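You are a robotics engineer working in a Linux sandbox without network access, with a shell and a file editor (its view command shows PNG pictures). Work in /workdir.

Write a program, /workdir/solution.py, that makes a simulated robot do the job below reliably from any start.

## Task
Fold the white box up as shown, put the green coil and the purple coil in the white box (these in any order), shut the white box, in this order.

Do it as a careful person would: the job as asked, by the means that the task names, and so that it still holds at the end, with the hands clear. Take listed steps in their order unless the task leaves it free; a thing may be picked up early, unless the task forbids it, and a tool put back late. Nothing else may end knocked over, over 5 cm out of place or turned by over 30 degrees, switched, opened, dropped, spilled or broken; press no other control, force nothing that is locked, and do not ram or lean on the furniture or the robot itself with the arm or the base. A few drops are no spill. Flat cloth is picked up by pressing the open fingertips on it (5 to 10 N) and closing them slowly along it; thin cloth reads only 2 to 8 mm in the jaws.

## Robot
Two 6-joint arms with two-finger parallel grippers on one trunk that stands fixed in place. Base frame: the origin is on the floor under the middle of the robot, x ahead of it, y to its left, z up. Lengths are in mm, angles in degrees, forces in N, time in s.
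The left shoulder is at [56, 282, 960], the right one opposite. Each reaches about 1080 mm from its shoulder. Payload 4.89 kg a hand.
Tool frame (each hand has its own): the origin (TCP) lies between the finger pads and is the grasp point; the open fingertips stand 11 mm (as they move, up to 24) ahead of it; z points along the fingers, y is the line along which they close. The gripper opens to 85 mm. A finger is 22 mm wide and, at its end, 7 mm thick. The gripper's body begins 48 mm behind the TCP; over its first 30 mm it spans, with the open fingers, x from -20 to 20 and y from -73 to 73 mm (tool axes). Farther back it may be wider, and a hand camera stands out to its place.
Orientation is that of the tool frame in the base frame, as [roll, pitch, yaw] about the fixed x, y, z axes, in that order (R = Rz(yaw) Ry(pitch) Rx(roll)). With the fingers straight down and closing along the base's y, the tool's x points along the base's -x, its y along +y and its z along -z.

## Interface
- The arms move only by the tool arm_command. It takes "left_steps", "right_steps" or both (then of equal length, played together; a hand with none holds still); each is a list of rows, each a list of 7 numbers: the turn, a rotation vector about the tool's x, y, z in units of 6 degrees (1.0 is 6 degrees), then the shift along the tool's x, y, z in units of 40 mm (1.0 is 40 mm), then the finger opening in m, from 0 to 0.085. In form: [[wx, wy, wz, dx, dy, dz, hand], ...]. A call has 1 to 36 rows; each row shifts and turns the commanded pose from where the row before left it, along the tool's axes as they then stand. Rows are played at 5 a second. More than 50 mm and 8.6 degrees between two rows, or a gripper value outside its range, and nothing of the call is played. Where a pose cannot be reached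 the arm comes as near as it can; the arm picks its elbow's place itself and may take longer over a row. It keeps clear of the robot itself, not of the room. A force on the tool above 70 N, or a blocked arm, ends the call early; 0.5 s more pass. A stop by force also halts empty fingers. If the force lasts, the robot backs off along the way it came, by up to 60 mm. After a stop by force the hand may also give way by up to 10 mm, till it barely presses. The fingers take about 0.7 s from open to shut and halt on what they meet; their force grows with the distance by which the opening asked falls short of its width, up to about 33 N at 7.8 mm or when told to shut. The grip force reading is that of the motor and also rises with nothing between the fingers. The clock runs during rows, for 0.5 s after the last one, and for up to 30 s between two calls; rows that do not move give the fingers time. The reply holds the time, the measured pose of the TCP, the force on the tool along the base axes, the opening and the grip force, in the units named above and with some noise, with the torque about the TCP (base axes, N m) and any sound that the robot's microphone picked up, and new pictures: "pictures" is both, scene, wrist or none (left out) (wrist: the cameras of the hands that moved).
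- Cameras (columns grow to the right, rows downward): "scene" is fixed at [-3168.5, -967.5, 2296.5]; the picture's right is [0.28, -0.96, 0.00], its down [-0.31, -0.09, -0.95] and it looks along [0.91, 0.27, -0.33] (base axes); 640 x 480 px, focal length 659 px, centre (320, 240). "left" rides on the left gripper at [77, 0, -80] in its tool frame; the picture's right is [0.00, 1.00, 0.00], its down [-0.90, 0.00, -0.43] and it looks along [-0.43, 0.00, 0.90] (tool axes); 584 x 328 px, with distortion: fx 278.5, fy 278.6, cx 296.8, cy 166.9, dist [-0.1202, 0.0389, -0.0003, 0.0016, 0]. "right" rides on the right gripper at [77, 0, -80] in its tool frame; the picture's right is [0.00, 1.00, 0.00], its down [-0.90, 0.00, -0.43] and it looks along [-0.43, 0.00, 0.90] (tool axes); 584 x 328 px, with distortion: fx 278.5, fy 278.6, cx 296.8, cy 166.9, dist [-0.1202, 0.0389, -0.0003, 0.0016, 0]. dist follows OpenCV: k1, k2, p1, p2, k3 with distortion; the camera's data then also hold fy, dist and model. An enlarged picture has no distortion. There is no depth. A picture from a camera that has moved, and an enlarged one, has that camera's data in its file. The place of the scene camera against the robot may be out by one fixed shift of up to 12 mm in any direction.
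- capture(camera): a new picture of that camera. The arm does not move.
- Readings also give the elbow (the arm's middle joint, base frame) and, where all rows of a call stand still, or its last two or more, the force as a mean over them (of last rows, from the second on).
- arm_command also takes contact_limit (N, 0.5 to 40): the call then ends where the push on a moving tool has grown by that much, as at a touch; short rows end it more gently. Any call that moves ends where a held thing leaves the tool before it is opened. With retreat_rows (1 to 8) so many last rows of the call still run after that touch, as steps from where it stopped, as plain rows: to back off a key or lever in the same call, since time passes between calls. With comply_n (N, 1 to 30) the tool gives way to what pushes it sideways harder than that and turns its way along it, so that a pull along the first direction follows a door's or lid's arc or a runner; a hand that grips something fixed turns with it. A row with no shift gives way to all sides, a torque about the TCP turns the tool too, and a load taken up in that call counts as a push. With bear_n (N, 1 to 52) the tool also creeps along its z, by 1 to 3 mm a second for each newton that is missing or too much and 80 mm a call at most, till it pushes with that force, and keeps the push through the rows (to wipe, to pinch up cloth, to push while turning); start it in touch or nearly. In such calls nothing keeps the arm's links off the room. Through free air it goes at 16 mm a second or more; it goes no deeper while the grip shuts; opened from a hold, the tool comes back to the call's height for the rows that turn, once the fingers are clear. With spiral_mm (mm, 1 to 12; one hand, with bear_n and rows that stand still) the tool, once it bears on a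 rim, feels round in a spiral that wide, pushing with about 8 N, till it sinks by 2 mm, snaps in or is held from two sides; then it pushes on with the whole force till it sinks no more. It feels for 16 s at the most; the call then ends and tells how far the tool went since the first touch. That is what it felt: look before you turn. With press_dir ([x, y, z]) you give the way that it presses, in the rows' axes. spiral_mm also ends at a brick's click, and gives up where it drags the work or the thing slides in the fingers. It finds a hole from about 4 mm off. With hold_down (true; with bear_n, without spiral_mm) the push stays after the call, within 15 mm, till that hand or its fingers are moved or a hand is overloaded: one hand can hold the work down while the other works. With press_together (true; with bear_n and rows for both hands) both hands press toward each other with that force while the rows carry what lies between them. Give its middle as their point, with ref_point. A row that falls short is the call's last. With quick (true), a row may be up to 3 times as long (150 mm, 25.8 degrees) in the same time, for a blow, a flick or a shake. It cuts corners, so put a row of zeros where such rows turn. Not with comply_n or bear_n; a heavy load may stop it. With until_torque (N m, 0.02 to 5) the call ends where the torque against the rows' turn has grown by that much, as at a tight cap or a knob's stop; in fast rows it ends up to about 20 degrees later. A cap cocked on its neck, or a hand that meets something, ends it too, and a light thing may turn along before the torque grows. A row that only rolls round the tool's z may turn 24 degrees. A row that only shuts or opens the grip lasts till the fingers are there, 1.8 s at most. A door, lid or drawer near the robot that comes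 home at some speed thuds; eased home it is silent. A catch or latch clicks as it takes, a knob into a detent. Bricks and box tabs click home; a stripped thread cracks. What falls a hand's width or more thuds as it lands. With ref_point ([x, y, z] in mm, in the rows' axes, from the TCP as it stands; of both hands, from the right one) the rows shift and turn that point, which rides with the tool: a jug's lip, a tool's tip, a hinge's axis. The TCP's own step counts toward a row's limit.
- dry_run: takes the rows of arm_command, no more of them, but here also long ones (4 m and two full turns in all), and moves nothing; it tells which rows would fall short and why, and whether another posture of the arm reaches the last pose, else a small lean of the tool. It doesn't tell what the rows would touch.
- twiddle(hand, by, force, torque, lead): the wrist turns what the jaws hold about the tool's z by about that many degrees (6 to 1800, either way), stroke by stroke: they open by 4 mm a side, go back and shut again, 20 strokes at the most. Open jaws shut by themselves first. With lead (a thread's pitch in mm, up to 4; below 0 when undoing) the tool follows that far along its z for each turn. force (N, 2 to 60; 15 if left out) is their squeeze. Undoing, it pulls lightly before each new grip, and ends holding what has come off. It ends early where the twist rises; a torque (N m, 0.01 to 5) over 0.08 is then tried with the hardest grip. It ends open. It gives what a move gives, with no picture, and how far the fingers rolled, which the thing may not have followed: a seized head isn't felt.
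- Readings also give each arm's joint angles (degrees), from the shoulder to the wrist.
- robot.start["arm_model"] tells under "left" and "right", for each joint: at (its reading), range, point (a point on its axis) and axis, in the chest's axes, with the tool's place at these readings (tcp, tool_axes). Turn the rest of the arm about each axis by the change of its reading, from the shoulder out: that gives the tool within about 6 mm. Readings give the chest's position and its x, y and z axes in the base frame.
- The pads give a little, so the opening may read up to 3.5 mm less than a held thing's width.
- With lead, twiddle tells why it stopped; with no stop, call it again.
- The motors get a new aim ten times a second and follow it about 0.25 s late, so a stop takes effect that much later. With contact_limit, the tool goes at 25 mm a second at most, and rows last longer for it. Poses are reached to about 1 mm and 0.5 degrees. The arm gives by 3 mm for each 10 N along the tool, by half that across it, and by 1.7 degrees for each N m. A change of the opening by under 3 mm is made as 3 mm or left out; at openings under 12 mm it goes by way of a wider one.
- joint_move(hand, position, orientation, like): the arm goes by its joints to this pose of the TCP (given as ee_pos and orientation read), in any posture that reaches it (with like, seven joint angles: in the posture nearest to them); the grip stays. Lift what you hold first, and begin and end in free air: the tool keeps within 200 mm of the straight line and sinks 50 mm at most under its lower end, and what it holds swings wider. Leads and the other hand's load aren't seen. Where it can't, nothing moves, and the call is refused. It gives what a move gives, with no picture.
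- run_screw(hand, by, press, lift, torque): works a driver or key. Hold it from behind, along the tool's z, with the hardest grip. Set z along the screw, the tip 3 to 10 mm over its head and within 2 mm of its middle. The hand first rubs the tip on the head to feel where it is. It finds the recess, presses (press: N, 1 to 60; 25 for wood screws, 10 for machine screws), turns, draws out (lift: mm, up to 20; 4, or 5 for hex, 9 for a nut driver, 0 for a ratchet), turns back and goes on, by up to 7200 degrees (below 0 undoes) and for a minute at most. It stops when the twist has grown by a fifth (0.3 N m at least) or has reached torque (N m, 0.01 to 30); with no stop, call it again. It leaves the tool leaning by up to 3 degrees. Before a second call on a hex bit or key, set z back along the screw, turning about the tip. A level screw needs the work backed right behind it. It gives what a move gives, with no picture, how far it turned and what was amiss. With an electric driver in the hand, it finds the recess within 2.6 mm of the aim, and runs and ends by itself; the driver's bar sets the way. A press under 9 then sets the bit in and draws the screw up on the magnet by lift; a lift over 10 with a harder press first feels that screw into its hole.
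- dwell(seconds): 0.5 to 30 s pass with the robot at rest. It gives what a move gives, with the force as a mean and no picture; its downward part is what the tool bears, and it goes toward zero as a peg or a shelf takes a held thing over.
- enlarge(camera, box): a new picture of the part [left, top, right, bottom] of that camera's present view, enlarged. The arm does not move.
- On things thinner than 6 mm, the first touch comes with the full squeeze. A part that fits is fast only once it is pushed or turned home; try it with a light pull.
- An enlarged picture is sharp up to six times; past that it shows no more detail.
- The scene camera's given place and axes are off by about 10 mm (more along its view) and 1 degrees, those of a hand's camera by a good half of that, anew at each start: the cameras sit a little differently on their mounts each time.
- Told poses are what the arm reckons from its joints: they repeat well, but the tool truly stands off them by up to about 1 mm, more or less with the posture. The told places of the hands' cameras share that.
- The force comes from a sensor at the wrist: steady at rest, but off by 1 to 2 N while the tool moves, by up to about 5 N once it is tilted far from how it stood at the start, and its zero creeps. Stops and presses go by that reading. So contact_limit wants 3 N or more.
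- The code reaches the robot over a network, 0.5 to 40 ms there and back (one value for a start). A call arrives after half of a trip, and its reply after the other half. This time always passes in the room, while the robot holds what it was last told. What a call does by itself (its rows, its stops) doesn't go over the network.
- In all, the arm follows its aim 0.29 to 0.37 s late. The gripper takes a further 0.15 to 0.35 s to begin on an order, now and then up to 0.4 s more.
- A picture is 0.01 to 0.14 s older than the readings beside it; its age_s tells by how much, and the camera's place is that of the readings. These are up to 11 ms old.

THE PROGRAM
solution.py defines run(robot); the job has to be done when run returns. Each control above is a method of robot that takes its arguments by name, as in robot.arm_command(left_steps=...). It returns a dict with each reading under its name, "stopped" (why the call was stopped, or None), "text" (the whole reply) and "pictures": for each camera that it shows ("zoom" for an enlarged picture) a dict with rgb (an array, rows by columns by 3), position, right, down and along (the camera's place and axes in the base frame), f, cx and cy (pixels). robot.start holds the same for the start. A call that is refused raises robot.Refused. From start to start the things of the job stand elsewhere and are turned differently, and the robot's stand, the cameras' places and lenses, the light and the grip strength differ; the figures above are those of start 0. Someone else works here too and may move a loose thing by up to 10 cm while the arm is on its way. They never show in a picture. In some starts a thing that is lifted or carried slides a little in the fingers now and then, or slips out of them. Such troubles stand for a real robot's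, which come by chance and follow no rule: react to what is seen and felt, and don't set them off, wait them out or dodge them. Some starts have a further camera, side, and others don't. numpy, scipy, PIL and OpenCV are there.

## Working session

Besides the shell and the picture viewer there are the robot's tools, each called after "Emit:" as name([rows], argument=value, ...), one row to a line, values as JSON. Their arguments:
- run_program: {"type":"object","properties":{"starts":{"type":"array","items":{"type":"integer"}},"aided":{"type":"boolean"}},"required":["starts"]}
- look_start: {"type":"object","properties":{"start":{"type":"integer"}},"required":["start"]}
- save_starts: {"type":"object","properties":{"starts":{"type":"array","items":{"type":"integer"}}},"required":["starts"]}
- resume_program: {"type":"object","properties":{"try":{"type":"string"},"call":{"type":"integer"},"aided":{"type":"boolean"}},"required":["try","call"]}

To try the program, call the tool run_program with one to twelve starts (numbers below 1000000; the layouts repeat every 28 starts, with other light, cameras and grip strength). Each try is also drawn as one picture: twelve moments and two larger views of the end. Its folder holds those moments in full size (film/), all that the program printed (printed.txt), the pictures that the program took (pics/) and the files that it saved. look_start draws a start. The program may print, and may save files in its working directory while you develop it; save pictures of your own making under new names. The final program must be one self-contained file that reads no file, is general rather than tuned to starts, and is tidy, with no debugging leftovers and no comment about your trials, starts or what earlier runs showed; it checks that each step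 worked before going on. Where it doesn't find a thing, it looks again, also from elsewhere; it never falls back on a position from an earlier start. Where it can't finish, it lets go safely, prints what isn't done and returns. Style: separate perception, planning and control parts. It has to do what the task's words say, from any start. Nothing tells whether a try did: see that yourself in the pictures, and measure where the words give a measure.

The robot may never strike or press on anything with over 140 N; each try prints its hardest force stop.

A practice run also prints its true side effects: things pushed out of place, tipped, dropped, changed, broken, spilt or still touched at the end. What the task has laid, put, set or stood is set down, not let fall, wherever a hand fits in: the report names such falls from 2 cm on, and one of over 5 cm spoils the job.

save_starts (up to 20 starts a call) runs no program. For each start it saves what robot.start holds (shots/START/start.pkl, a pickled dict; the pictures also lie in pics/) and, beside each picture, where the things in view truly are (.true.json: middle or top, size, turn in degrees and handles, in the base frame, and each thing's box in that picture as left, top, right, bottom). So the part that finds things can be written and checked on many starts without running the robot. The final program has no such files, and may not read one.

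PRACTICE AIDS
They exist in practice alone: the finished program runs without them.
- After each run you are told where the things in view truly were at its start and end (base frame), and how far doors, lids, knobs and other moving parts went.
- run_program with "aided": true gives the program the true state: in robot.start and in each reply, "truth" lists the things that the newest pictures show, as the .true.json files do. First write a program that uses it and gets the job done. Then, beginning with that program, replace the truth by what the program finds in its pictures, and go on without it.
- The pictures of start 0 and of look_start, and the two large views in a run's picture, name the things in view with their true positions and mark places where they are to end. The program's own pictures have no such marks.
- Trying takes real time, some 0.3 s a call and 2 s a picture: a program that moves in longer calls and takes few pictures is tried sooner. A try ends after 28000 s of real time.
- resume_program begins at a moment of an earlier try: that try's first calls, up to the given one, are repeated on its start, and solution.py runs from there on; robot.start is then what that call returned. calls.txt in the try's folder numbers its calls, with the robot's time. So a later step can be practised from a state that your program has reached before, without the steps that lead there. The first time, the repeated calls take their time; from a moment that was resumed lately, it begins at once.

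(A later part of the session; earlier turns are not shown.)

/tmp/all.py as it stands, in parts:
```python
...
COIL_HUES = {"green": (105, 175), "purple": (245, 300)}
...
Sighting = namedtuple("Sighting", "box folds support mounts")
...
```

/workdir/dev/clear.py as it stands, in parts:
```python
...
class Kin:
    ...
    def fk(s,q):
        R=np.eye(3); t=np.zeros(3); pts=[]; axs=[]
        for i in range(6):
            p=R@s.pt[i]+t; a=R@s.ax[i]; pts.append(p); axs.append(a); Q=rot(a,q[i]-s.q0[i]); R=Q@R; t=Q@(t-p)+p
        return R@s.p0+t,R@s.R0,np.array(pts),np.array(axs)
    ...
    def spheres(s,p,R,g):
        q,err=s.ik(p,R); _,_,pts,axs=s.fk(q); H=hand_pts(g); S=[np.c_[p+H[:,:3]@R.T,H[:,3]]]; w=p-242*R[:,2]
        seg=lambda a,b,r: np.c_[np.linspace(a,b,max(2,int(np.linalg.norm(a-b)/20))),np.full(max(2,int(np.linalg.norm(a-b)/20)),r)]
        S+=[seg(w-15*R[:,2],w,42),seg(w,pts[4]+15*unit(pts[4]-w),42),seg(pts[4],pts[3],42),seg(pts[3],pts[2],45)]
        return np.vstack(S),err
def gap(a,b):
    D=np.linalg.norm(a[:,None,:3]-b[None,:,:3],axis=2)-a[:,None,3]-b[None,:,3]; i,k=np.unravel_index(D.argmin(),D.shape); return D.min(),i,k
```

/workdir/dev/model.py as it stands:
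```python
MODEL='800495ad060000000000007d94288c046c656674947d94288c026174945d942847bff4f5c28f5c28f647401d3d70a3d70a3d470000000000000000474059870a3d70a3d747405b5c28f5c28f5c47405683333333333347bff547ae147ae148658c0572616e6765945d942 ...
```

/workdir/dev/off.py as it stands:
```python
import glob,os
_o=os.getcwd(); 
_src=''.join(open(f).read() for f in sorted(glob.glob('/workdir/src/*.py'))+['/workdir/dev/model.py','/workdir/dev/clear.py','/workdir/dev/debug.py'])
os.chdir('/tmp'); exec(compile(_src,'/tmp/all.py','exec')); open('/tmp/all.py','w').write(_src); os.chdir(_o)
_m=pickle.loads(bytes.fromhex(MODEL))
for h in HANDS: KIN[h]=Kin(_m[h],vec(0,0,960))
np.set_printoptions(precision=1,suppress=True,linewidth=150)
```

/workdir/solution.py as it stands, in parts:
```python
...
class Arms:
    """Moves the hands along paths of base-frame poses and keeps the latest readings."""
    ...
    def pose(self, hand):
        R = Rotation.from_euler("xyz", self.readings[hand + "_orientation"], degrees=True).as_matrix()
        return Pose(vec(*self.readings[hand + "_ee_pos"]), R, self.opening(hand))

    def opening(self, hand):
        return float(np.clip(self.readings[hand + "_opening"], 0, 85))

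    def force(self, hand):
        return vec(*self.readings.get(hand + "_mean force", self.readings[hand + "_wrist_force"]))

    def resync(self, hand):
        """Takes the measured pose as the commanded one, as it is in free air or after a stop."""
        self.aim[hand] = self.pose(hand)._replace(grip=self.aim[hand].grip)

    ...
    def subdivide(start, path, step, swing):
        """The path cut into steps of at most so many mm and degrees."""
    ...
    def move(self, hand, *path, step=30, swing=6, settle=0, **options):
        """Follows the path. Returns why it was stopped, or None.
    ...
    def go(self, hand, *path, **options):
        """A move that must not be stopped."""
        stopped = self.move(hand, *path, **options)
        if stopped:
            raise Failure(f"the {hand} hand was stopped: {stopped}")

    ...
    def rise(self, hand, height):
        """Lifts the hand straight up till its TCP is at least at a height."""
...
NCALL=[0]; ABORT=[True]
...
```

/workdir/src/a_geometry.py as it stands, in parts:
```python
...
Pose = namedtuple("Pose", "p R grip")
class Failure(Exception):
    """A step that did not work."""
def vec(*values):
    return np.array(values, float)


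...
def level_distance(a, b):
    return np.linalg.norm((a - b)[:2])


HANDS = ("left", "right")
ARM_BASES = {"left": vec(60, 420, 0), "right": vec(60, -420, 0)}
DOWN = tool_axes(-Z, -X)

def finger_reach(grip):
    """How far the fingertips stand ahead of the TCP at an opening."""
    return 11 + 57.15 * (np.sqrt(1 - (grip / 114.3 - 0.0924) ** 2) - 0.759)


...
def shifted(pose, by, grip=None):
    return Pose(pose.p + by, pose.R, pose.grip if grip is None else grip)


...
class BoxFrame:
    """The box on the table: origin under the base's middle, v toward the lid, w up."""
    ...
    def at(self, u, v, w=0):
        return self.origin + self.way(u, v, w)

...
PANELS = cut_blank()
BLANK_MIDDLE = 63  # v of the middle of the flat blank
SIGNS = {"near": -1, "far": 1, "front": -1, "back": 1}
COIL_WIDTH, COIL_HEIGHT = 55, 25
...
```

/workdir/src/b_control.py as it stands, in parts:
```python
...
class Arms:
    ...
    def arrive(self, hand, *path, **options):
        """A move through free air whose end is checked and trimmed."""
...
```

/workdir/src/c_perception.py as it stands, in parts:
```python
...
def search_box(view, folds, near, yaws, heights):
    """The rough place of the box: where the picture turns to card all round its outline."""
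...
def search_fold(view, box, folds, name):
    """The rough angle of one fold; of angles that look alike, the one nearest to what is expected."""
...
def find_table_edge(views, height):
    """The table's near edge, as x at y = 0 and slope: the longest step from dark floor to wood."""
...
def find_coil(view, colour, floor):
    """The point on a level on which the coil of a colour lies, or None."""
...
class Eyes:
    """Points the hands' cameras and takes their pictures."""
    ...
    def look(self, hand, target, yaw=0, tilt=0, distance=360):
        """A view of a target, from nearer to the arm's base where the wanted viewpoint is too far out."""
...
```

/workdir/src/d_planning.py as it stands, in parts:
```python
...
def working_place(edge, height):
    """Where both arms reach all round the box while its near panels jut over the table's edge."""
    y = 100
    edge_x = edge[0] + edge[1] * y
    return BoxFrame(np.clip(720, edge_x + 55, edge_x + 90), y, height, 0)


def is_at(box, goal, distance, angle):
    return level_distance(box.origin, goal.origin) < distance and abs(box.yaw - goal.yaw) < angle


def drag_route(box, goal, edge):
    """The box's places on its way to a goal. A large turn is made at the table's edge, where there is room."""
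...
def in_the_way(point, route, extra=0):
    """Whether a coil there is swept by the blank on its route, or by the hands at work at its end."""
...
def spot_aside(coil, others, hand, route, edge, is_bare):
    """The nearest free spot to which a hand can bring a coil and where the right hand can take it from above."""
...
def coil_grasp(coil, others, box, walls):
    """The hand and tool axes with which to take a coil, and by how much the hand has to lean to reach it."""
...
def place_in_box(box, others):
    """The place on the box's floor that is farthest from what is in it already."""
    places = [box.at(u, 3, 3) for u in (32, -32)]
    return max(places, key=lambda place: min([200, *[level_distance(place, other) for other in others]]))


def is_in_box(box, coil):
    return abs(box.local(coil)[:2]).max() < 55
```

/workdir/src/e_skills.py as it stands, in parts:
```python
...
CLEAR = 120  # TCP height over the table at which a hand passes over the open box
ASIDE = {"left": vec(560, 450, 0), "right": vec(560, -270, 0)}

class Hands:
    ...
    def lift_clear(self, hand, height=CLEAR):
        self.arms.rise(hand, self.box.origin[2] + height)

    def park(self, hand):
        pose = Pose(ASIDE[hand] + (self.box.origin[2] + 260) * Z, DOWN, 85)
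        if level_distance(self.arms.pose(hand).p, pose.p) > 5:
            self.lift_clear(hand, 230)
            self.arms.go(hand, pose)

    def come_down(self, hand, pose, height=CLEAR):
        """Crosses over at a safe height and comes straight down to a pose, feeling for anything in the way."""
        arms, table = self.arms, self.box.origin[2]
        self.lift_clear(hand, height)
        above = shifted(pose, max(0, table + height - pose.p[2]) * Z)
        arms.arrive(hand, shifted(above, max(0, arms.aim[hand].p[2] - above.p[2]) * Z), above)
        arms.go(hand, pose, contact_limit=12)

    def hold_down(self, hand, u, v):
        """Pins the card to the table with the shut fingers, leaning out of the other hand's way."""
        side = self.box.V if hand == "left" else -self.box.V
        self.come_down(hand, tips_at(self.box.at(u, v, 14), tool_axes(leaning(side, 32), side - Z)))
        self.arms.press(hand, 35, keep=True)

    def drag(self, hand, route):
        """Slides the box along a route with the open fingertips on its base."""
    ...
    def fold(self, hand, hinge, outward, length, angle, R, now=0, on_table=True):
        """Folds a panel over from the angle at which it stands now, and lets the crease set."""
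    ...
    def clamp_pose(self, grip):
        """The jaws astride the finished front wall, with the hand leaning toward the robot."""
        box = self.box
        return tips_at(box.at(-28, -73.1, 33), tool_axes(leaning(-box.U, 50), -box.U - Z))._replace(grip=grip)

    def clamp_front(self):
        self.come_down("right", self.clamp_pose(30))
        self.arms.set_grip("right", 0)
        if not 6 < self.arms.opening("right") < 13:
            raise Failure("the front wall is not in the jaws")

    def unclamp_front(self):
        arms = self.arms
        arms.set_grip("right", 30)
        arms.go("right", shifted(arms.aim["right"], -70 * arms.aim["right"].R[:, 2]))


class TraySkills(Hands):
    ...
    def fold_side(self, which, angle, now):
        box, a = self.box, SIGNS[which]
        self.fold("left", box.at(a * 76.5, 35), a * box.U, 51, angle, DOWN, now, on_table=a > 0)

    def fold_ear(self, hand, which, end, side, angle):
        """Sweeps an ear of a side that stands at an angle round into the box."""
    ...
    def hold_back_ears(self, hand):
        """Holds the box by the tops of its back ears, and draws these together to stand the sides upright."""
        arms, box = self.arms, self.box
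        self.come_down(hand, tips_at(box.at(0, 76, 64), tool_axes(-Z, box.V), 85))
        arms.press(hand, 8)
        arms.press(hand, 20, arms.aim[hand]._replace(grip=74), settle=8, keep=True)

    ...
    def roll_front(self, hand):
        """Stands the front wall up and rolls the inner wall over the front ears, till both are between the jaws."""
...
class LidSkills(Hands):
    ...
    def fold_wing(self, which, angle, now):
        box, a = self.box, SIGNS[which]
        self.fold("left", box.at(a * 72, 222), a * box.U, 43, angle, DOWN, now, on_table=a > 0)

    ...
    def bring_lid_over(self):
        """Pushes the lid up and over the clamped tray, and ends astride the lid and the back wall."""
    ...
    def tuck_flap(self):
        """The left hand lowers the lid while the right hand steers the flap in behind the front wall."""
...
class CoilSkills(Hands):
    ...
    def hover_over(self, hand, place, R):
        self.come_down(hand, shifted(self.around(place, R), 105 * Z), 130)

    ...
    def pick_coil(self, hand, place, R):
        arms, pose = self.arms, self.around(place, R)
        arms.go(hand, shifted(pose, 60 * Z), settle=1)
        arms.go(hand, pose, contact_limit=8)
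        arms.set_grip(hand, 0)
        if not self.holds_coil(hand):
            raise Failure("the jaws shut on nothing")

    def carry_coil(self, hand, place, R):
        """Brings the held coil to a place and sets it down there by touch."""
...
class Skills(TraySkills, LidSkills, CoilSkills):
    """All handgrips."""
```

```bash
cd /workdir && cat > src/f_job.py <<'E'

# --------------------------------------------------------------------- job

TRIES = 4
SURVEY_POINTS = (((600, 230), (600, -150)), ((680, 330), (680, -50)), ((520, 130), (520, -250)))
GOOD_SUPPORT = 0.7  # share of the box's silhouette that the picture has to bear out


class Scene:
    """What is known of the table, the box and the coils, and the looks that keep it up to date."""

    def __init__(self, arms, skills):
        self.arms, self.skills, self.eyes = arms, skills, Eyes(arms)
        self.folds, self.springy, self.coils = {}, set(), {}
        self.edge, self.overview = None, []

    @property
    def box(self):
        return self.skills.box

    def survey(self):
        """Finds the flat blank, the table's edge and the coils."""
        height = max(self.arms.pose(hand).p[2] for hand in HANDS) + 120
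        for points in SURVEY_POINTS:
            for hand, point in zip(HANDS, points):
                self.arms.rise(hand, height)
                self.arms.go(hand, Pose(vec(*point, height), DOWN, 85), settle=2)
            self.overview = [self.eyes.take(hand) for hand in HANDS]
            self.skills.box = search_box(self.overview[0], {}, vec(800, 150), range(0, 360, 4), range(680, 801, 30))
            if self.study(self.overview):
                self.edge = find_table_edge(self.overview, self.box.origin[2])
                for colour in COIL_HUES:
                    self.search_coil(colour, self.overview[::-1])
                return
        raise Failure("the box was not found")

    def study(self, views=()):
        """Fits the flat blank, the table's height and the cameras' mounts to views from several sides."""
        views = list(views)
        for hand, other in zip(HANDS, HANDS[::-1]):
            self.skills.park(other)
            views += [self.eyes.look(hand, self.box.at(0, BLANK_MIDDLE), yaw, tilt)
                      for yaw, tilt in ((65, 0), (0, 8), (-65, 0), (0, -25))]
        self.skills.park("right")
        sighting = fit_box(views, self.box, {}, calibrate=True)
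        if sighting.support > GOOD_SUPPORT:
            self.skills.box, self.eyes.mounts = sighting.box, sighting.mounts
        return sighting.support > GOOD_SUPPORT

    def watch(self, hand, v=40, *fresh):
        """Looks at the box from above and updates its place and folds; fresh folds may stand at any angle."""
        for distance in (340, 430, 280):
            view = self.eyes.look(hand, self.box.at(0, v), tilt=10, distance=distance)
            box = self.box
            for _ in range(3):
                sighting = fit_box([view], box, self.folds, sorted(self.springy))
                if fresh:
                    folds = {**sighting.folds, **{name: search_fold(view, sighting.box, self.folds, name) for name in fresh}}
                    sighting = fit_box([view], sighting.box, folds, sorted(self.springy))
                if sighting.support > GOOD_SUPPORT:
                    self.skills.box, self.folds = sighting.box, sighting.folds
                    return view
                box = search_box(view, self.folds, box.origin, range(0, 360, 4), [box.origin[2]])
        raise Failure("the box was not found")

    def expect(self, name, angle):
        self.folds[name] = angle
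        self.springy.add(name)

    def note_coil(self, view, colour):
        place = find_coil(view, colour, self.box.origin[2])
        if place is not None:
            self.coils[colour] = place + 3 * Z * is_in_box(self.box, place)
        return place is not None

    def search_coil(self, colour, views=()):
        if any(self.note_coil(view, colour) for view in views):
            return
        last = [("right", self.coils[colour][:2])] if colour in self.coils else []
        for hand, point in (*last, ("right", (780, -150)), ("right", (950, -50)), ("left", self.box.origin[:2]),
                            ("left", (950, 150)), ("left", (750, 350))):
            self.skills.park(other_hand(hand))
            if self.note_coil(self.eyes.look(hand, vec(*point, self.box.origin[2]), distance=400), colour):
                return
        raise Failure(f"the {colour} coil was not found")

    def other_coils(self, colour):
        return [place for each, place in self.coils.items() if each != colour]


class Job:
    """The steps of the job. Each is checked, and tried again after a new look if it fails."""

    def __init__(self, robot):
        self.arms = Arms(robot)
        self.skills = Skills(self.arms)
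        self.scene = Scene(self.arms, self.skills)
        self.pinned = None

    def steps(self):
        return [
            ("find the box and the coils", self.scene.survey),
            ("slide the blank into reach", self.lay_out),
            ("fold the far side", lambda: self.make_side("far")),
            ("fold the near side", lambda: self.make_side("near")),
            ("fold the back ears", lambda: self.make_ears("left", "back")),
            ("fold the front ears", lambda: self.make_ears("right", "front")),
            ("raise the front wall", self.raise_front),
            ("roll and lock the front wall", self.lock_front),
            ("fold the lid's flap", self.make_flap),
            ("fold the far wing", lambda: self.make_wing("far")),
            ("fold the near wing", lambda: self.make_wing("near")),
            ("raise the lid", self.raise_lid),
            ("put the coils in the box", self.fill),
            ("shut the box", self.shut),
        ]

    def attempt(self, step):
        for tries_left in reversed(range(TRIES)):
            try:
                if tries_left < TRIES - 1:
                    self.recover()
                return step()
            except Failure as failure:
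                if not tries_left:
                    raise
                print(f"Trying again: {failure}.")

    def recover(self):
        self.let_go()
        if self.scene.edge:
            self.scene.watch("left", 40, *self.scene.springy)
            self.slide_into_reach(25, 5)

    def let_go(self):
        """Sets down what is held and takes both hands away."""
        self.pinned = None
        if self.scene.box:
            for hand in HANDS:
                self.skills.withdraw(hand)

    def pin(self, hand, u, v):
        """Has one hand hold the box down, and makes sure that it is where it was thought to be."""
        if self.pinned != (hand, u, v):
            if not self.pinned or self.pinned[0] != hand:
                self.skills.park(other_hand(hand))
            self.pinned, before = None, self.scene.box
            self.skills.hold_down(hand, u, v)
            self.scene.watch(other_hand(hand), v + (70 if hand == "right" else -70))
            if not is_at(self.scene.box, before, 12, 5):
                raise Failure("the box has moved")
            self.pinned = hand, u, v

    def unpin(self):
        if self.pinned:
            self.skills.park(self.pinned[0])
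            self.pinned = None

    # Laying out

    def slide_into_reach(self, distance, angle):
        scene = self.scene
        goal = working_place(scene.edge, scene.box.origin[2])
        for _ in range(8):
            if is_at(scene.box, goal, distance, angle):
                return
            route = drag_route(scene.box, goal, scene.edge)
            blocking = [colour for colour in self.coils_by_distance()
                        if in_the_way(scene.coils[colour], route) and not self.is_packed(colour)]
            if blocking:
                self.move_aside(blocking[0], route)
            else:
                self.skills.park("right")
                self.skills.drag("left", route)
                self.skills.box = route[-1]
            self.skills.park("right")
            scene.watch("left")
        raise Failure("the box does not slide into place")

    def lay_out(self):
        self.slide_into_reach(7, 2.5)
        if not self.scene.study():
            raise Failure("the blank is not where it was left")
        route = [working_place(self.scene.edge, self.scene.box.origin[2])]
        for colour in self.coils_by_distance():
            self.scene.search_coil(colour)
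            if in_the_way(self.scene.coils[colour], route, -5):
                self.move_aside(colour, route)

    # Folding

    def crease(self, name, fold, v, wanted, least):
        """Overfolds a panel till it springs back to no less than the least angle."""
        scene, angle = self.scene, min(wanted / 0.58, 165)
        for _ in range(3):
            fold(angle, scene.folds.get(name, 0))
            scene.expect(name, wanted)
            scene.watch("left", v, name)
            if scene.folds[name] >= least:
                return
            if scene.folds[name] > 30:
                angle = min(angle + (wanted - scene.folds[name]) / 0.6, 170)
        raise Failure(f"the {name} does not stay up")

    def make_side(self, which):
        self.pin("right", -12 * SIGNS[which], -20)
        self.crease(f"{which} side", lambda *angles: self.skills.fold_side(which, *angles), 50, 90, 76)

    def make_ears(self, hand, end):
        scene = self.scene
        self.pin(other_hand(hand), 0, -20 * SIGNS[end])
        names = [f"{which} {end} ear" for which in ("far", "near")]
        for which, name in zip(("far", "near"), names):
            if scene.folds.get(name, 0) < 60:
                self.skills.fold_ear(hand, which, end, scene.folds[f"{which} side"], 162)
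                scene.expect(name, 84)
        scene.watch(hand, 50 * SIGNS[end], *names)
        if min(scene.folds[name] for name in names) < 60:
            raise Failure(f"a {end} ear is not folded in")

    def raise_front(self):
        scene = self.scene
        self.pin("left", 0, 20)
        self.skills.raise_front("right")
        scene.expect("front wall", 40)
        scene.expect("inner wall", 20)
        scene.watch("right", -50, "front wall")
        if scene.folds["front wall"] < 20:
            raise Failure("the front wall does not stay up")

    def lock_front(self):
        scene, skills = self.scene, self.skills
        self.pinned = None
        skills.lift_clear("right", 200)
        skills.hold_back_ears("left")
        skills.roll_front("right")
        skills.lock_front()
        skills.unclamp_front()
        tray = [name for name in PANELS if "side" in name or "ear" in name] + ["front wall", "wall top", "inner wall"]
        scene.folds.update(dict.fromkeys(tray, 90))
        scene.springy.clear()
        skills.park("right")
        scene.watch("left")

    def make_flap(self):
        self.pin("right", 0, 150)
        self.crease("flap", self.skills.fold_flap, 220, 71, 55)

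    def make_wing(self, which):
        self.pin("right", 0, 150)
        self.crease(f"{which} wing", lambda *angles: self.skills.fold_wing(which, *angles), 220, 97, 85)

    def raise_lid(self):
        scene, skills = self.scene, self.skills
        skills.park("left")
        self.unpin()
        scene.watch("left", 60)
        skills.park("left")
        skills.clamp_front()
        skills.raise_lid("left")
        skills.unclamp_front()
        skills.park("right")
        scene.expect("back wall", 41)
        scene.watch("left", 60, "back wall")
        if scene.folds["back wall"] < 22:
            raise Failure("the lid does not stay up")

    # Coils

    def coils_by_distance(self):
        return sorted(self.scene.coils, key=lambda colour: level_distance(self.scene.coils[colour], ARM_BASES["right"]))

    def is_packed(self, colour):
        return "wall top" in self.scene.folds and is_in_box(self.scene.box, self.scene.coils[colour])

    def approach(self, colour):
        """Brings a hand over a coil and sees from there that the coil is still under it."""
        scene = self.scene
        for _ in range(5):
            place = scene.coils[colour]
            hand, R, lean = coil_grasp(place, scene.other_coils(colour), scene.box, bool(scene.folds))
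            self.skills.park(other_hand(hand))
            self.skills.hover_over(hand, place, R)
            if not scene.note_coil(scene.eyes.take(hand), colour):
                scene.search_coil(colour)
            elif level_distance(scene.coils[colour], place) < 12:
                return hand, R, lean
        raise Failure(f"the {colour} coil does not stay in its place")

    def move_aside(self, colour, route):
        scene = self.scene
        hand, R, _ = self.approach(colour)
        spot = spot_aside(scene.coils[colour], scene.other_coils(colour), hand, route, scene.edge,
                          lambda point: is_bare_table(scene.overview, point, 40))
        self.skills.pick_coil(hand, scene.coils[colour], R)
        self.skills.carry_coil(hand, spot, R)
        scene.coils[colour] = spot

    def pack(self, colour):
        scene, skills = self.scene, self.skills
        hand, R, lean = self.approach(colour)
        if lean or hand != "right":
            self.move_aside(colour, [scene.box])
            hand, R, lean = self.approach(colour)
        place = place_in_box(scene.box, scene.other_coils(colour))
        skills.pick_coil(hand, scene.coils[colour], R)
        skills.carry_coil(hand, place, scene.box.axes @ DOWN)
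        scene.coils[colour] = place

    def fill(self):
        scene = self.scene
        for colour in self.coils_by_distance():
            if not self.is_packed(colour):
                self.pack(colour)
                self.skills.park("right")
                if not scene.note_coil(scene.watch("left", 20), colour) or not self.is_packed(colour):
                    scene.search_coil(colour)
                    raise Failure(f"the {colour} coil is not in the box")

    # Shutting

    def shut(self):
        scene, skills = self.scene, self.skills
        skills.park("left")
        skills.clamp_front()
        skills.bring_lid_over()
        skills.unclamp_front()
        skills.tuck_flap()
        skills.park("right")
        for name in ("back wall", "lid", "flap"):
            scene.expect(name, 90)
        scene.watch("left", 0, "back wall", "lid")
        if abs(scene.folds["back wall"] + scene.folds["lid"] - 180) > 15:
            raise Failure("the lid sprang open")


def run(robot):
    job = Job(robot)
    steps = job.steps()
    for index, (_, step) in enumerate(steps):
        try:
            job.attempt(step)
        except (Failure, robot.Refused) as failure:
            print(f"Stopped: {failure}. Not done: " + "; ".join(name for name, _ in steps[index:]) + ".")
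            break
    else:
        print("The box is folded, holds both coils and is shut.")
    job.let_go()
E
python3 - <<'E'
p='/workdir/src/a_geometry.py'; s=open(p).read()
s=s.replace('''def finger_reach(grip):''','''def other_hand(hand):
    return HANDS[hand == "left"]


def finger_reach(grip):''')
open(p,'w').write(s)
p='/workdir/src/e_skills.py'; s=open(p).read()
s=s.replace('''    def come_down(self''','''    def withdraw(self, hand):
        """Takes a hand away from wherever it was stopped; a coil in its jaws is first set down."""
        arms = self.arms
        arms.resync(hand)
        if arms.aim[hand].grip == 0 and arms.opening(hand) > 0.6 * COIL_WIDTH:
            arms.move(hand, shifted(arms.aim[hand], -100 * Z), contact_limit=5, step=5)
        if arms.opening(hand) > 2:
            arms.move(hand, arms.aim[hand]._replace(grip=min(arms.opening(hand) + 18, 85)), settle=3)
        self.park(hand)

    def come_down(self''')
open(p,'w').write(s)
E
cat > dev/debug.py <<'E'

import json, pickle, sys, zlib, time as _time
LOG=open('log.txt','w')
def log(*a): print(*a,file=LOG); LOG.flush()
def f1(v): return '['+','.join('%.1f'%x for x in v)+']'
A=vec; rot=turn; Rot=Rotation
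TH={}; NCALL=[0]; ABORT=[True]; KIN={}; VIEWS=[]; PEEK=[True]
def take(r):
    for t in r.get('truth') or []:
        TH[t['name'] if t['name']!='coil' else 'coil%d'%len([k for k in TH if k.startswith('coil')])]=t
class Proxy:
    def __init__(s,robot): s._r=robot
    def __getattr__(s,n):
        f=getattr(s._r,n)
        if n in('start','Refused'): return f
        def g(*a,**k):
            NCALL[0]+=1; r=f(*a,**k)
            if r.get('truth'):
                for k_ in [k_ for k_ in TH if k_.startswith('coil')]: del TH[k_]
                TH.clear(); take(r)
            return r
        return g
_move=Arms.move; _init=Arms.__init__
def dinit(s,robot):
    _init(s,Proxy(robot)); m=robot.start.get('arm_model') or pickle.loads(bytes.fromhex(MODEL))
    for h in HANDS: KIN[h]=Kin(m[h],vec(0,0,960))
    take(robot.start)
def caller():
    f=sys._getframe(2)
    while f.f_code.co_name in('go','arrive','dmove'): f=f.f_back
    return '%s:%d'%(f.f_code.co_name,f.f_lineno)
def dmove(s,hand,*path,**k):
    tag=caller(); other=HANDS[hand=='left']; o=s.pose(other); So=KIN[other].spheres(o.p,o.R,o.grip)[0]; worst=1e9; miss=0; wall=0
    P=s.subdivide(s.aim[hand],path,k.get('step',30),k.get('swing',6))
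    for q in P[::3]+P[-1:]:
        S,e=KIN[hand].spheres(q.p,q.R,q.grip); worst=min(worst,gap(S,So)[0]); miss=max(miss,e); wall=max(wall,abs(KIN[hand].fk(KIN[hand].q)[2][2:,1]).max()*(hand=='left'))
    if worst<20 or miss>2 or wall>640: log('   !! gap %.0f miss %.0f wall %.0f'%(worst,miss,wall),tag)
    n=len(s.sounds); st=_move(s,hand,*path,**k); p=s.pose(hand)
    log(tag,'#%d t=%.0f'%(NCALL[0],s.readings['time']),hand[0].upper(),'p'+f1(p.p),'e'+f1(p.p-s.aim[hand].p),'F'+f1(s.force(hand)),'o%.1f'%p.grip,'| oF'+f1(s.force(other)),(st or '').replace('stopped in ','').replace('the force on the tool','F')[:50],s.sounds[n:].strip())
    return st
Arms.move=dmove; Arms.__init__=dinit
SHORT={'near side':'ls','far side':'rs','near front ear':'lfe','far front ear':'rfe','near back ear':'lbe','far back ear':'rbe','front wall':'fw','wall top':'wt','inner wall':'iw','back wall':'bw','lid':'L','near wing':'llw','far wing':'rlw','flap':'lf'}
def angles():
    ab=lambda n:''.join(w[0] for w in n.split()[2:]).replace('l','L',1) if n.endswith(' lid') else ''.join(w[0] for w in n.split()[2:])
    return {ab(t['name']):t['now'] for t in TH.values() if 'now' in t}
def peek(arms,tag='',cam='scene',only=None):
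    if not PEEK[0]: return
    r=arms.robot.capture(camera=cam); b=TH.get('white box'); an=angles()
    if not b: return
    log('  LOOK',tag,'%d,%d,%d y%d t%d'%(*b.get('centre'),b.get('yaw'),b.get('tilt')),' '.join('%s%.0f'%(k,an[k]) for k in (only.split() if only else SHORT.values()) if abs(an.get(k,0))>2))
def wrap(cls,name,after=None,before=None):
    f=getattr(cls,name)
    def g(s,*a,**k):
        if before: before(s,*a,**k)
        r=f(s,*a,**k)
        if after: after(s,r,*a,**k)
        return r
    setattr(cls,name,g)
def told(s,r,*a,**k):
    b=TH.get('white box'); B=s.box; an=angles()
    log('  SEE',f1(B.origin),'y%.1f'%B.yaw,*(['err',f1(B.origin-vec(*b['centre'])+Z),'%.1f'%(B.yaw-b['yaw'])] if b else []),'sup%.2f'%LAST[0],' '.join('%s%.0f/%s'%(SHORT[n],s.folds[n],'%.0f'%an[SHORT[n]] if SHORT[n] in an else '?') for n in SHORT if n in s.springy))
LAST=[0]; _fit=fit_box
def fit_box(*a,**k):
    r=_fit(*a,**k); LAST[0]=r.support
    if r.support<=GOOD_SUPPORT: log('   poor fit %.2f'%r.support)
    if k.get('calibrate'): log('  MOUNT',*[f1(m) for m in r.mounts.values()])
    return r
wrap(Scene,'watch',told); wrap(Scene,'study',told)
wrap(Scene,'survey',lambda s,r:log('  EDGE',f1(s.edge)))
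def coiltold(s,r,view,colour):
    T=[vec(*t['centre']) for k,t in TH.items() if k.startswith('coil')]
    log('  COIL',colour,f1(s.coils[colour]) if r else None,*(['err',f1(min((s.coils[colour]-t for t in T),key=np.linalg.norm))] if r and T else []))
wrap(Scene,'note_coil',coiltold)
def keepview(s,v,hand):
    pic=dict(v.picture); pic['rgb']=cv2.imencode('.png',pic['rgb'])[1].tobytes()
    with open('views.pkl','ab') as f: pickle.dump(dict(n=NCALL[0],hand=hand,pic=pic,poses=[tuple(s.arms.pose(h)) for h in HANDS],mount=v.mount,truth=list(TH.values())),f)
wrap(Eyes,'take',keepview)
_print=print
def print(*a,**k):
    if 'file' not in k: _print('  PRINT',*a,file=LOG)
    _print(*a,**k)
STEP=[0]; FIRST=[0]; LASTSTEP=[99]; STATE=[None]
def state(j):
    s=j.scene; B=s.box
    return dict(box=B and (*B.origin,B.yaw),folds=s.folds,springy=s.springy,coils=s.coils,edge=s.edge,mounts=s.eyes.mounts,pinned=j.pinned,aim={h:tuple(j.arms.aim[h]) for h in HANDS},n=NCALL[0])
def restore(j,d):
    s=j.scene; j.skills.box=BoxFrame(*d['box']); s.folds=d['folds']; s.springy=d['springy']; s.coils=d['coils']; s.edge=d['edge']; s.eyes.mounts=d['mounts']; j.pinned=d['pinned']; NCALL[0]=d['n']
    for h in HANDS: j.arms.aim[h]=Pose(*d['aim'][h])
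_attempt=Job.attempt
def dattempt(j,step):
    i=STEP[0]; STEP[0]+=1
    if i<FIRST[0]: return
    if i==FIRST[0] and STATE[0]:
        restore(j,pickle.loads(zlib.decompress(bytes.fromhex(STATE[0]))))
        globals()['is_bare_table']=lambda *a:True
    if i>LASTSTEP[0]: raise SystemExit
    with open('states.txt','a') as f: _print(i,NCALL[0],zlib.compress(pickle.dumps(state(j))).hex(),file=f)
    log('== STEP',i,j.steps()[i][0],'call',NCALL[0]); return _attempt(j,step)
Job.attempt=dattempt
E
cat > dev/e.py <<'E'
for _n in 'raise_front hold_back_ears roll_front bear_on_top lock_front raise_lid bring_lid_over tuck_flap'.split():
    wrap(Skills,_n,lambda s,r,*a,_n=_n,**k:peek(s.arms,_n))
E
cat > mk.sh <<'E'
#!/bin/bash
# ./mk.sh [run step [last]]
cat src/*.py dev/model.py dev/clear.py dev/debug.py dev/e.py > solution.py
if [ -n "$1" ]; then read i n h < <(grep "^$2 " runs/$1*/states.txt); echo "FIRST[0]=$2; STATE[0]='$h'; LASTSTEP[0]=${3:-99}" >> solution.py; echo "resume $(basename runs/$1*) call $n"; fi
python3 -m py_compile solution.py
E
cat > dev/mock.py <<'E'
exec(open('/workdir/dev/off.py').read())
LOG=sys.stdout
class Mock:
    class Refused(Exception): pass
    def __init__(s):
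        s.P={h:Pose(vec(544,y,1000),DOWN,85) for h,y in(('left',273),('right',-134))}; s.start=s.read()
    def read(s,st=None):
        d=dict(time=0,stopped=st,heard='click')
        for h,p in s.P.items(): d.update({h+'_ee_pos':p.p,h+'_orientation':Rotation.from_matrix(p.R).as_euler('xyz',degrees=True),h+'_opening':p.grip,h+'_wrist_force':[0,0,0]})
        return d
    def dwell(s,**k): return s.read()
    def capture(s,camera): return dict(pictures={camera:None})
    def arm_command(s,**k):
        st=None
        for h in HANDS:
            R_=k.get(h+'_steps')
            if R_:
                if k.get('contact_limit',99)<6: R_=R_[:max(1,len(R_)*2//5)]; st='contact'
                for r in R_:
                    p,R,g=s.P[h]; assert np.linalg.norm(r[3:6])<1.25 and np.linalg.norm(r[:3])<8.6/6
                    s.P[h]=Pose(p+R@vec(*r[3:6])*40,R@Rotation.from_rotvec(vec(*r[:3])*6,degrees=True).as_matrix(),r[6]*1000)
                if 'bear_n' in k and len(R_)<9 and not np.any(np.array(R_)[:,:6]): s.P[h]=shifted(s.P[h],-10*Z)
        return s.read(st)
_log=log
def log(*a):
    if '!!' in str(a[0]) or '==' in str(a[0]): _print(*a)
Eyes.take=lambda s,h:None
Scene.watch=lambda s,hand,v=40,*f:s.eyes.look(hand,s.box.at(0,v),tilt=10,distance=340)
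Scene.note_coil=lambda s,v,c:True
def fit_box(v,b,f,**k): return Sighting(b,f,1,{})
Skills.holds_coil=lambda s,h:True
is_bare_table=lambda *a:True
Skills.clamp_front=lambda s:s.come_down('right',s.clamp_pose(30))
_cc=Skills.carry_coil
def cc(s,*a):
    try: _cc(s,*a)
    except Failure: s.lift_clear(a[0],130)
Skills.carry_coil=cc
for edge,coils in((576,[(670,-72),(995,103)]),(690,[(747,49),(1050,-70)])):
    _print('#########',edge); j=Job(Mock()); j.scene.edge=(edge,0); j.skills.box=BoxFrame(860,315,740,5) if edge>600 else BoxFrame(746,245,740,-179); j.scene.coils={c:vec(*p,740) for c,p in zip(COIL_HUES,coils)}
    j.scene.study()
    for n,st in j.steps()[1:]:
        _print('==',n); st()
    _print(NCALL)
E
cd /workdir; time python3 dev/mock.py 2>&1 | tail -70
```

```text
######### 576
== slide the blank into reach
== fold the far side
   !! gap 18 miss 0 wall 351 fold:743
   !! gap 18 miss 0 wall 351 fold:745
== fold the near side
   !! gap 18 miss 0 wall 358 fold:743
   !! gap 18 miss 0 wall 357 fold:745
== fold the back ears
== fold the front ears
   !! gap 9 miss 0 wall 0 rise:302
== raise the front wall
== roll and lock the front wall
   !! gap 15 miss 0 wall 400 come_down:678
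   !! gap 17 miss 0 wall 373 come_down:679
   !! gap 17 miss 0 wall 371 press:293
   !! gap 18 miss 0 wall 370 press:293
   !! gap 17 miss 0 wall 0 rise:302
== fold the lid's flap
== fold the far wing
== fold the near wing
== raise the lid
== put the coils in the box
   !! gap 13 miss 0 wall 336 carry_coil:996
   !! gap 14 miss 0 wall 206 carry_coil:998
   !! gap 11 miss 0 wall 215 rise:302
   !! gap 12 miss 0 wall 233 rise:302
== shut the box
[294]
######### 690
== slide the blank into reach
== fold the far side
   !! gap 18 miss 0 wall 348 fold:743
   !! gap 18 miss 0 wall 348 fold:745
== fold the near side
   !! gap 18 miss 0 wall 354 fold:743
   !! gap 18 miss 0 wall 353 fold:745
== fold the back ears
== fold the front ears
   !! gap 9 miss 0 wall 0 rise:302
   !! gap 118 miss 113 wall 0 come_down:678
== raise the front wall
== roll and lock the front wall
   !! gap 13 miss 0 wall 0 rise:302
== fold the lid's flap
== fold the far wing
== fold the near wing
== raise the lid
== put the coils in the box
== shut the box
[585]
real	0m5.610s
user	0m5.114s
sys	0m0.439s
```

```bash
cd /workdir && python3 - <<'E'
p='/workdir/src/e_skills.py'; s=open(p).read()
s=s.replace('''ASIDE = {"left": vec(560, 450, 0), "right": vec(560, -270, 0)}''','''ASIDE = {"left": vec(540, 450, 0), "right": vec(500, -340, 0)}''')
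s=s.replace('''        arms.arrive(hand, shifted(above, max(0, arms.aim[hand].p[2] - above.p[2]) * Z), above)
''','''        start = arms.aim[hand].p
        arms.arrive(hand, shifted(above, (start - above.p) * (0.35, 0.35, start[2] > above.p[2])), above)
''')
open(p,'w').write(s)
p='/workdir/src/f_job.py'; s=open(p).read()
s=s.replace('''        skills.lift_clear("right", 200)
''','''        skills.park("right")
''')
open(p,'w').write(s)
p='/workdir/dev/debug.py'; s=open(p).read()
s=s.replace("('go','arrive','dmove')","('go','arrive','dmove','rise','lift_clear','come_down','press','set_grip')")
open(p,'w').write(s)
E
python3 dev/mock.py 2>&1 | grep -B1 '!!'
```

```text
== fold the far side
   !! gap 18 miss 0 wall 351 fold:744
   !! gap 18 miss 0 wall 351 fold:746
== fold the near side
   !! gap 18 miss 0 wall 358 fold:744
   !! gap 18 miss 0 wall 357 fold:746
--
== fold the front ears
   !! gap 9 miss 0 wall 0 park:660
--
== roll and lock the front wall
   !! gap 17 miss 0 wall 0 park:660
--
== raise the lid
   !! gap 279 miss 0 wall 643 raise_lid:896
--
== fold the far side
   !! gap 18 miss 0 wall 348 fold:744
   !! gap 18 miss 0 wall 348 fold:746
== fold the near side
   !! gap 18 miss 0 wall 354 fold:744
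   !! gap 18 miss 0 wall 353 fold:746
--
== fold the front ears
   !! gap 9 miss 0 wall 0 park:660
--
== roll and lock the front wall
   !! gap 13 miss 0 wall 0 park:660
--
== raise the lid
   !! gap 279 miss 0 wall 648 raise_lid:896
```

```bash
cd /workdir && python3 - <<'E'
p='/workdir/src/e_skills.py'; s=open(p).read()
s=s.replace('''    def withdraw(self, hand):''','''    def park_both(self):
        for hand in self.highest_first():
            self.park(hand)

    def highest_first(self):
        return sorted(HANDS, key=lambda hand: -self.arms.pose(hand).p[2])

    def withdraw(self, hand):''')
open(p,'w').write(s)
p='/workdir/src/f_job.py'; s=open(p).read()
s=s.replace('''            for hand in HANDS:
                self.skills.withdraw(hand)''','''            for hand in self.skills.highest_first():
                self.skills.withdraw(hand)''')
s=s.replace('''                self.skills.park(other_hand(hand))
            self.pinned, before''','''                self.skills.park_both()
            self.pinned, before''')
s=s.replace('''    def unpin(self):
        if self.pinned:
            self.skills.park(self.pinned[0])
            self.pinned = None

''','')
s=s.replace('''        skills.park("left")
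        self.unpin()
''','''        self.pinned = None
        skills.park_both()
''')
s=s.replace('''        scene.springy.clear()
        skills.park("right")''','''        scene.springy.clear()
        skills.park_both()''')
s=s.replace('''        skills.unclamp_front()
        skills.park("right")''','''        skills.unclamp_front()
        skills.park_both()''')
open(p,'w').write(s)
E
python3 dev/mock.py 2>&1 | grep -B1 '!!' | grep -v fold:; ./mk.sh
```

```text
== fold the far side
== fold the near side
--
== raise the lid
   !! gap 279 miss 0 wall 643 raise_lid:903
--
== fold the far side
== fold the near side
--
== raise the lid
   !! gap 279 miss 0 wall 648 raise_lid:903
```

Emit:
run_program(starts=[2], aided=true)

```text
start 2: the program ran to its end; ended at 1190 s after 576 calls; force stops 0; side effects: none; picture: runs/051_start2/film.png
truly, at the start (base frame, mm): white box middle [804.0, 107.0, 741.0], turned -2.0 degrees; coil middle [717.0, -217.0, 752.0], turned 16.0 degrees; white box inside top [804.0, 109.0, 743.0], turned -2.0 degrees; coil middle [910.0, -164.0, 752.0], turned 82.0 degrees; white box left lid wing middle [720.0, 312.0, 741.0], turned to 0.0 degrees (shut 90.0, open 0.0); white box left back ear middle [706.0, 212.0, 741.0], turned to 0.0 degrees (shut 90.0, open 0.0); white box left side middle [702.0, 111.0, 741.0], turned to -0.0 degrees (shut 90.0, open 0.0); white box lid middle [812.0, 306.0, 741.0], turned to 0.0 degrees (shut 90.0, open 0.0); white box back wall middle [808.0, 209.0, 741.0], turned to -0.0 degrees (shut 90.0, open 0.0); white box lid flap middle [815.0, 398.0, 741.0], turned to 0.0 degrees (shut 90.0, open 0.0); white box left front ear middle [699.0, 8.0, 741.0], turned to -0.0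 degrees (shut 90.0, open 0.0); white box right lid wing middle [903.0, 306.0, 741.0], turned to 0.0 degrees (shut 90.0, open 0.0); white box right back ear middle [910.0, 205.0, 741.0], turned to 0.0 degrees (shut 90.0, open 0.0); white box inner wall middle [798.0, -53.0, 741.0], turned to 0.0 degrees (shut 90.0, open 0.0); white box wall top middle [799.0, -24.0, 741.0], turned to -0.0 degrees (shut 90.0, open 0.0)
truly, at the end (base frame, mm): white box middle [682.0, 97.0, 742.0], turned -8.0 degrees; coil middle [717.0, -217.0, 752.0], turned 16.0 degrees; white box inside top [682.0, 99.0, 743.0], turned -8.0 degrees; coil middle [910.0, -164.0, 752.0], turned 82.0 degrees; white box left lid wing middle [620.0, 311.0, 742.0], turned to 0.0 degrees (shut 90.0, open 0.0); white box lid flap middle [723.0, 386.0, 742.0], turned to 0.1 degrees (shut 90.0, open 0.0); white box lid middle [710.0, 295.0, 741.0], turned to 0.0 degrees (shut 90.0, open 0.0); white box left back ear middle [644.0, 186.0, 768.0], turned to 70.5 degrees (shut 90.0, open 0.0); white box back wall middle [696.0, 198.0, 742.0], turned to -0.0 degrees (shut 90.0, open 0.0); white box right lid wing middle [801.0, 285.0, 742.0], turned to 0.0 degrees (shut 90.0, open 0.0); white box right back ear middle [745.0, 174.0, 768.0], turned to 65.3 degrees (shut 90.0, open 0.0); white box left side middle [605.0, 108.0, 767.0], turned to 88.4 degrees (shut 90.0, open 0.0); white box wall top middle [666.0, -16.0, 780.0], turned to 42.5 degrees (shut 90.0, open 0.0); white box inner wall middle [669.0, 6.0, 795.0], turned to 65.3 degrees (shut 90.0, open 0.0)
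truly, parts that move: white box left lid wing turns from 90 (shut) to 0 (open) degrees: 0 at the start, 0 to 0 on the way, 0 at the end; white box left back ear turns from 90 (shut) to 0 (open) degrees: 0 at the start, -36.8 to 160.7 on the way, 70.5 at the end; white box left side turns from 90 (shut) to 0 (open) degrees: -0 at the start, -0 to 148.8 on the way, 88.4 at the end; white box lid turns from 90 (shut) to 0 (open) degrees: 0 at the start, -0.2 to 0.1 on the way, 0 at the end; white box back wall turns from 90 (shut) to 0 (open) degrees: -0 at the start, -0.4 to 0.1 on the way, -0 at the end; white box lid flap turns from 90 (shut) to 0 (open) degrees: 0 at the start, 0 to 0.1 on the way, 0.1 at the end; white box left front ear turns from 90 (shut) to 0 (open) degrees: -0 at the start, -36.9 to 162.1 on the way, 85.1 at the end; white box right lid wing turns from 90 (shut) to 0 (open) degrees: 0 at the start, 0 to 0 on the way, 0 at the end
Trying again: the box does not slide into place.
Trying again: the front wall does not stay up.
Trying again: the tabs did not click home.
Trying again: the left hand keeps being stopped.
Trying again: the box does not slide into place.
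Stopped: the box does not slide into place. Not done: roll and lock the front wall; fold the lid's flap; fold the far wing; fold the near wing; raise the lid; put the coils in the box; shut the box.
```

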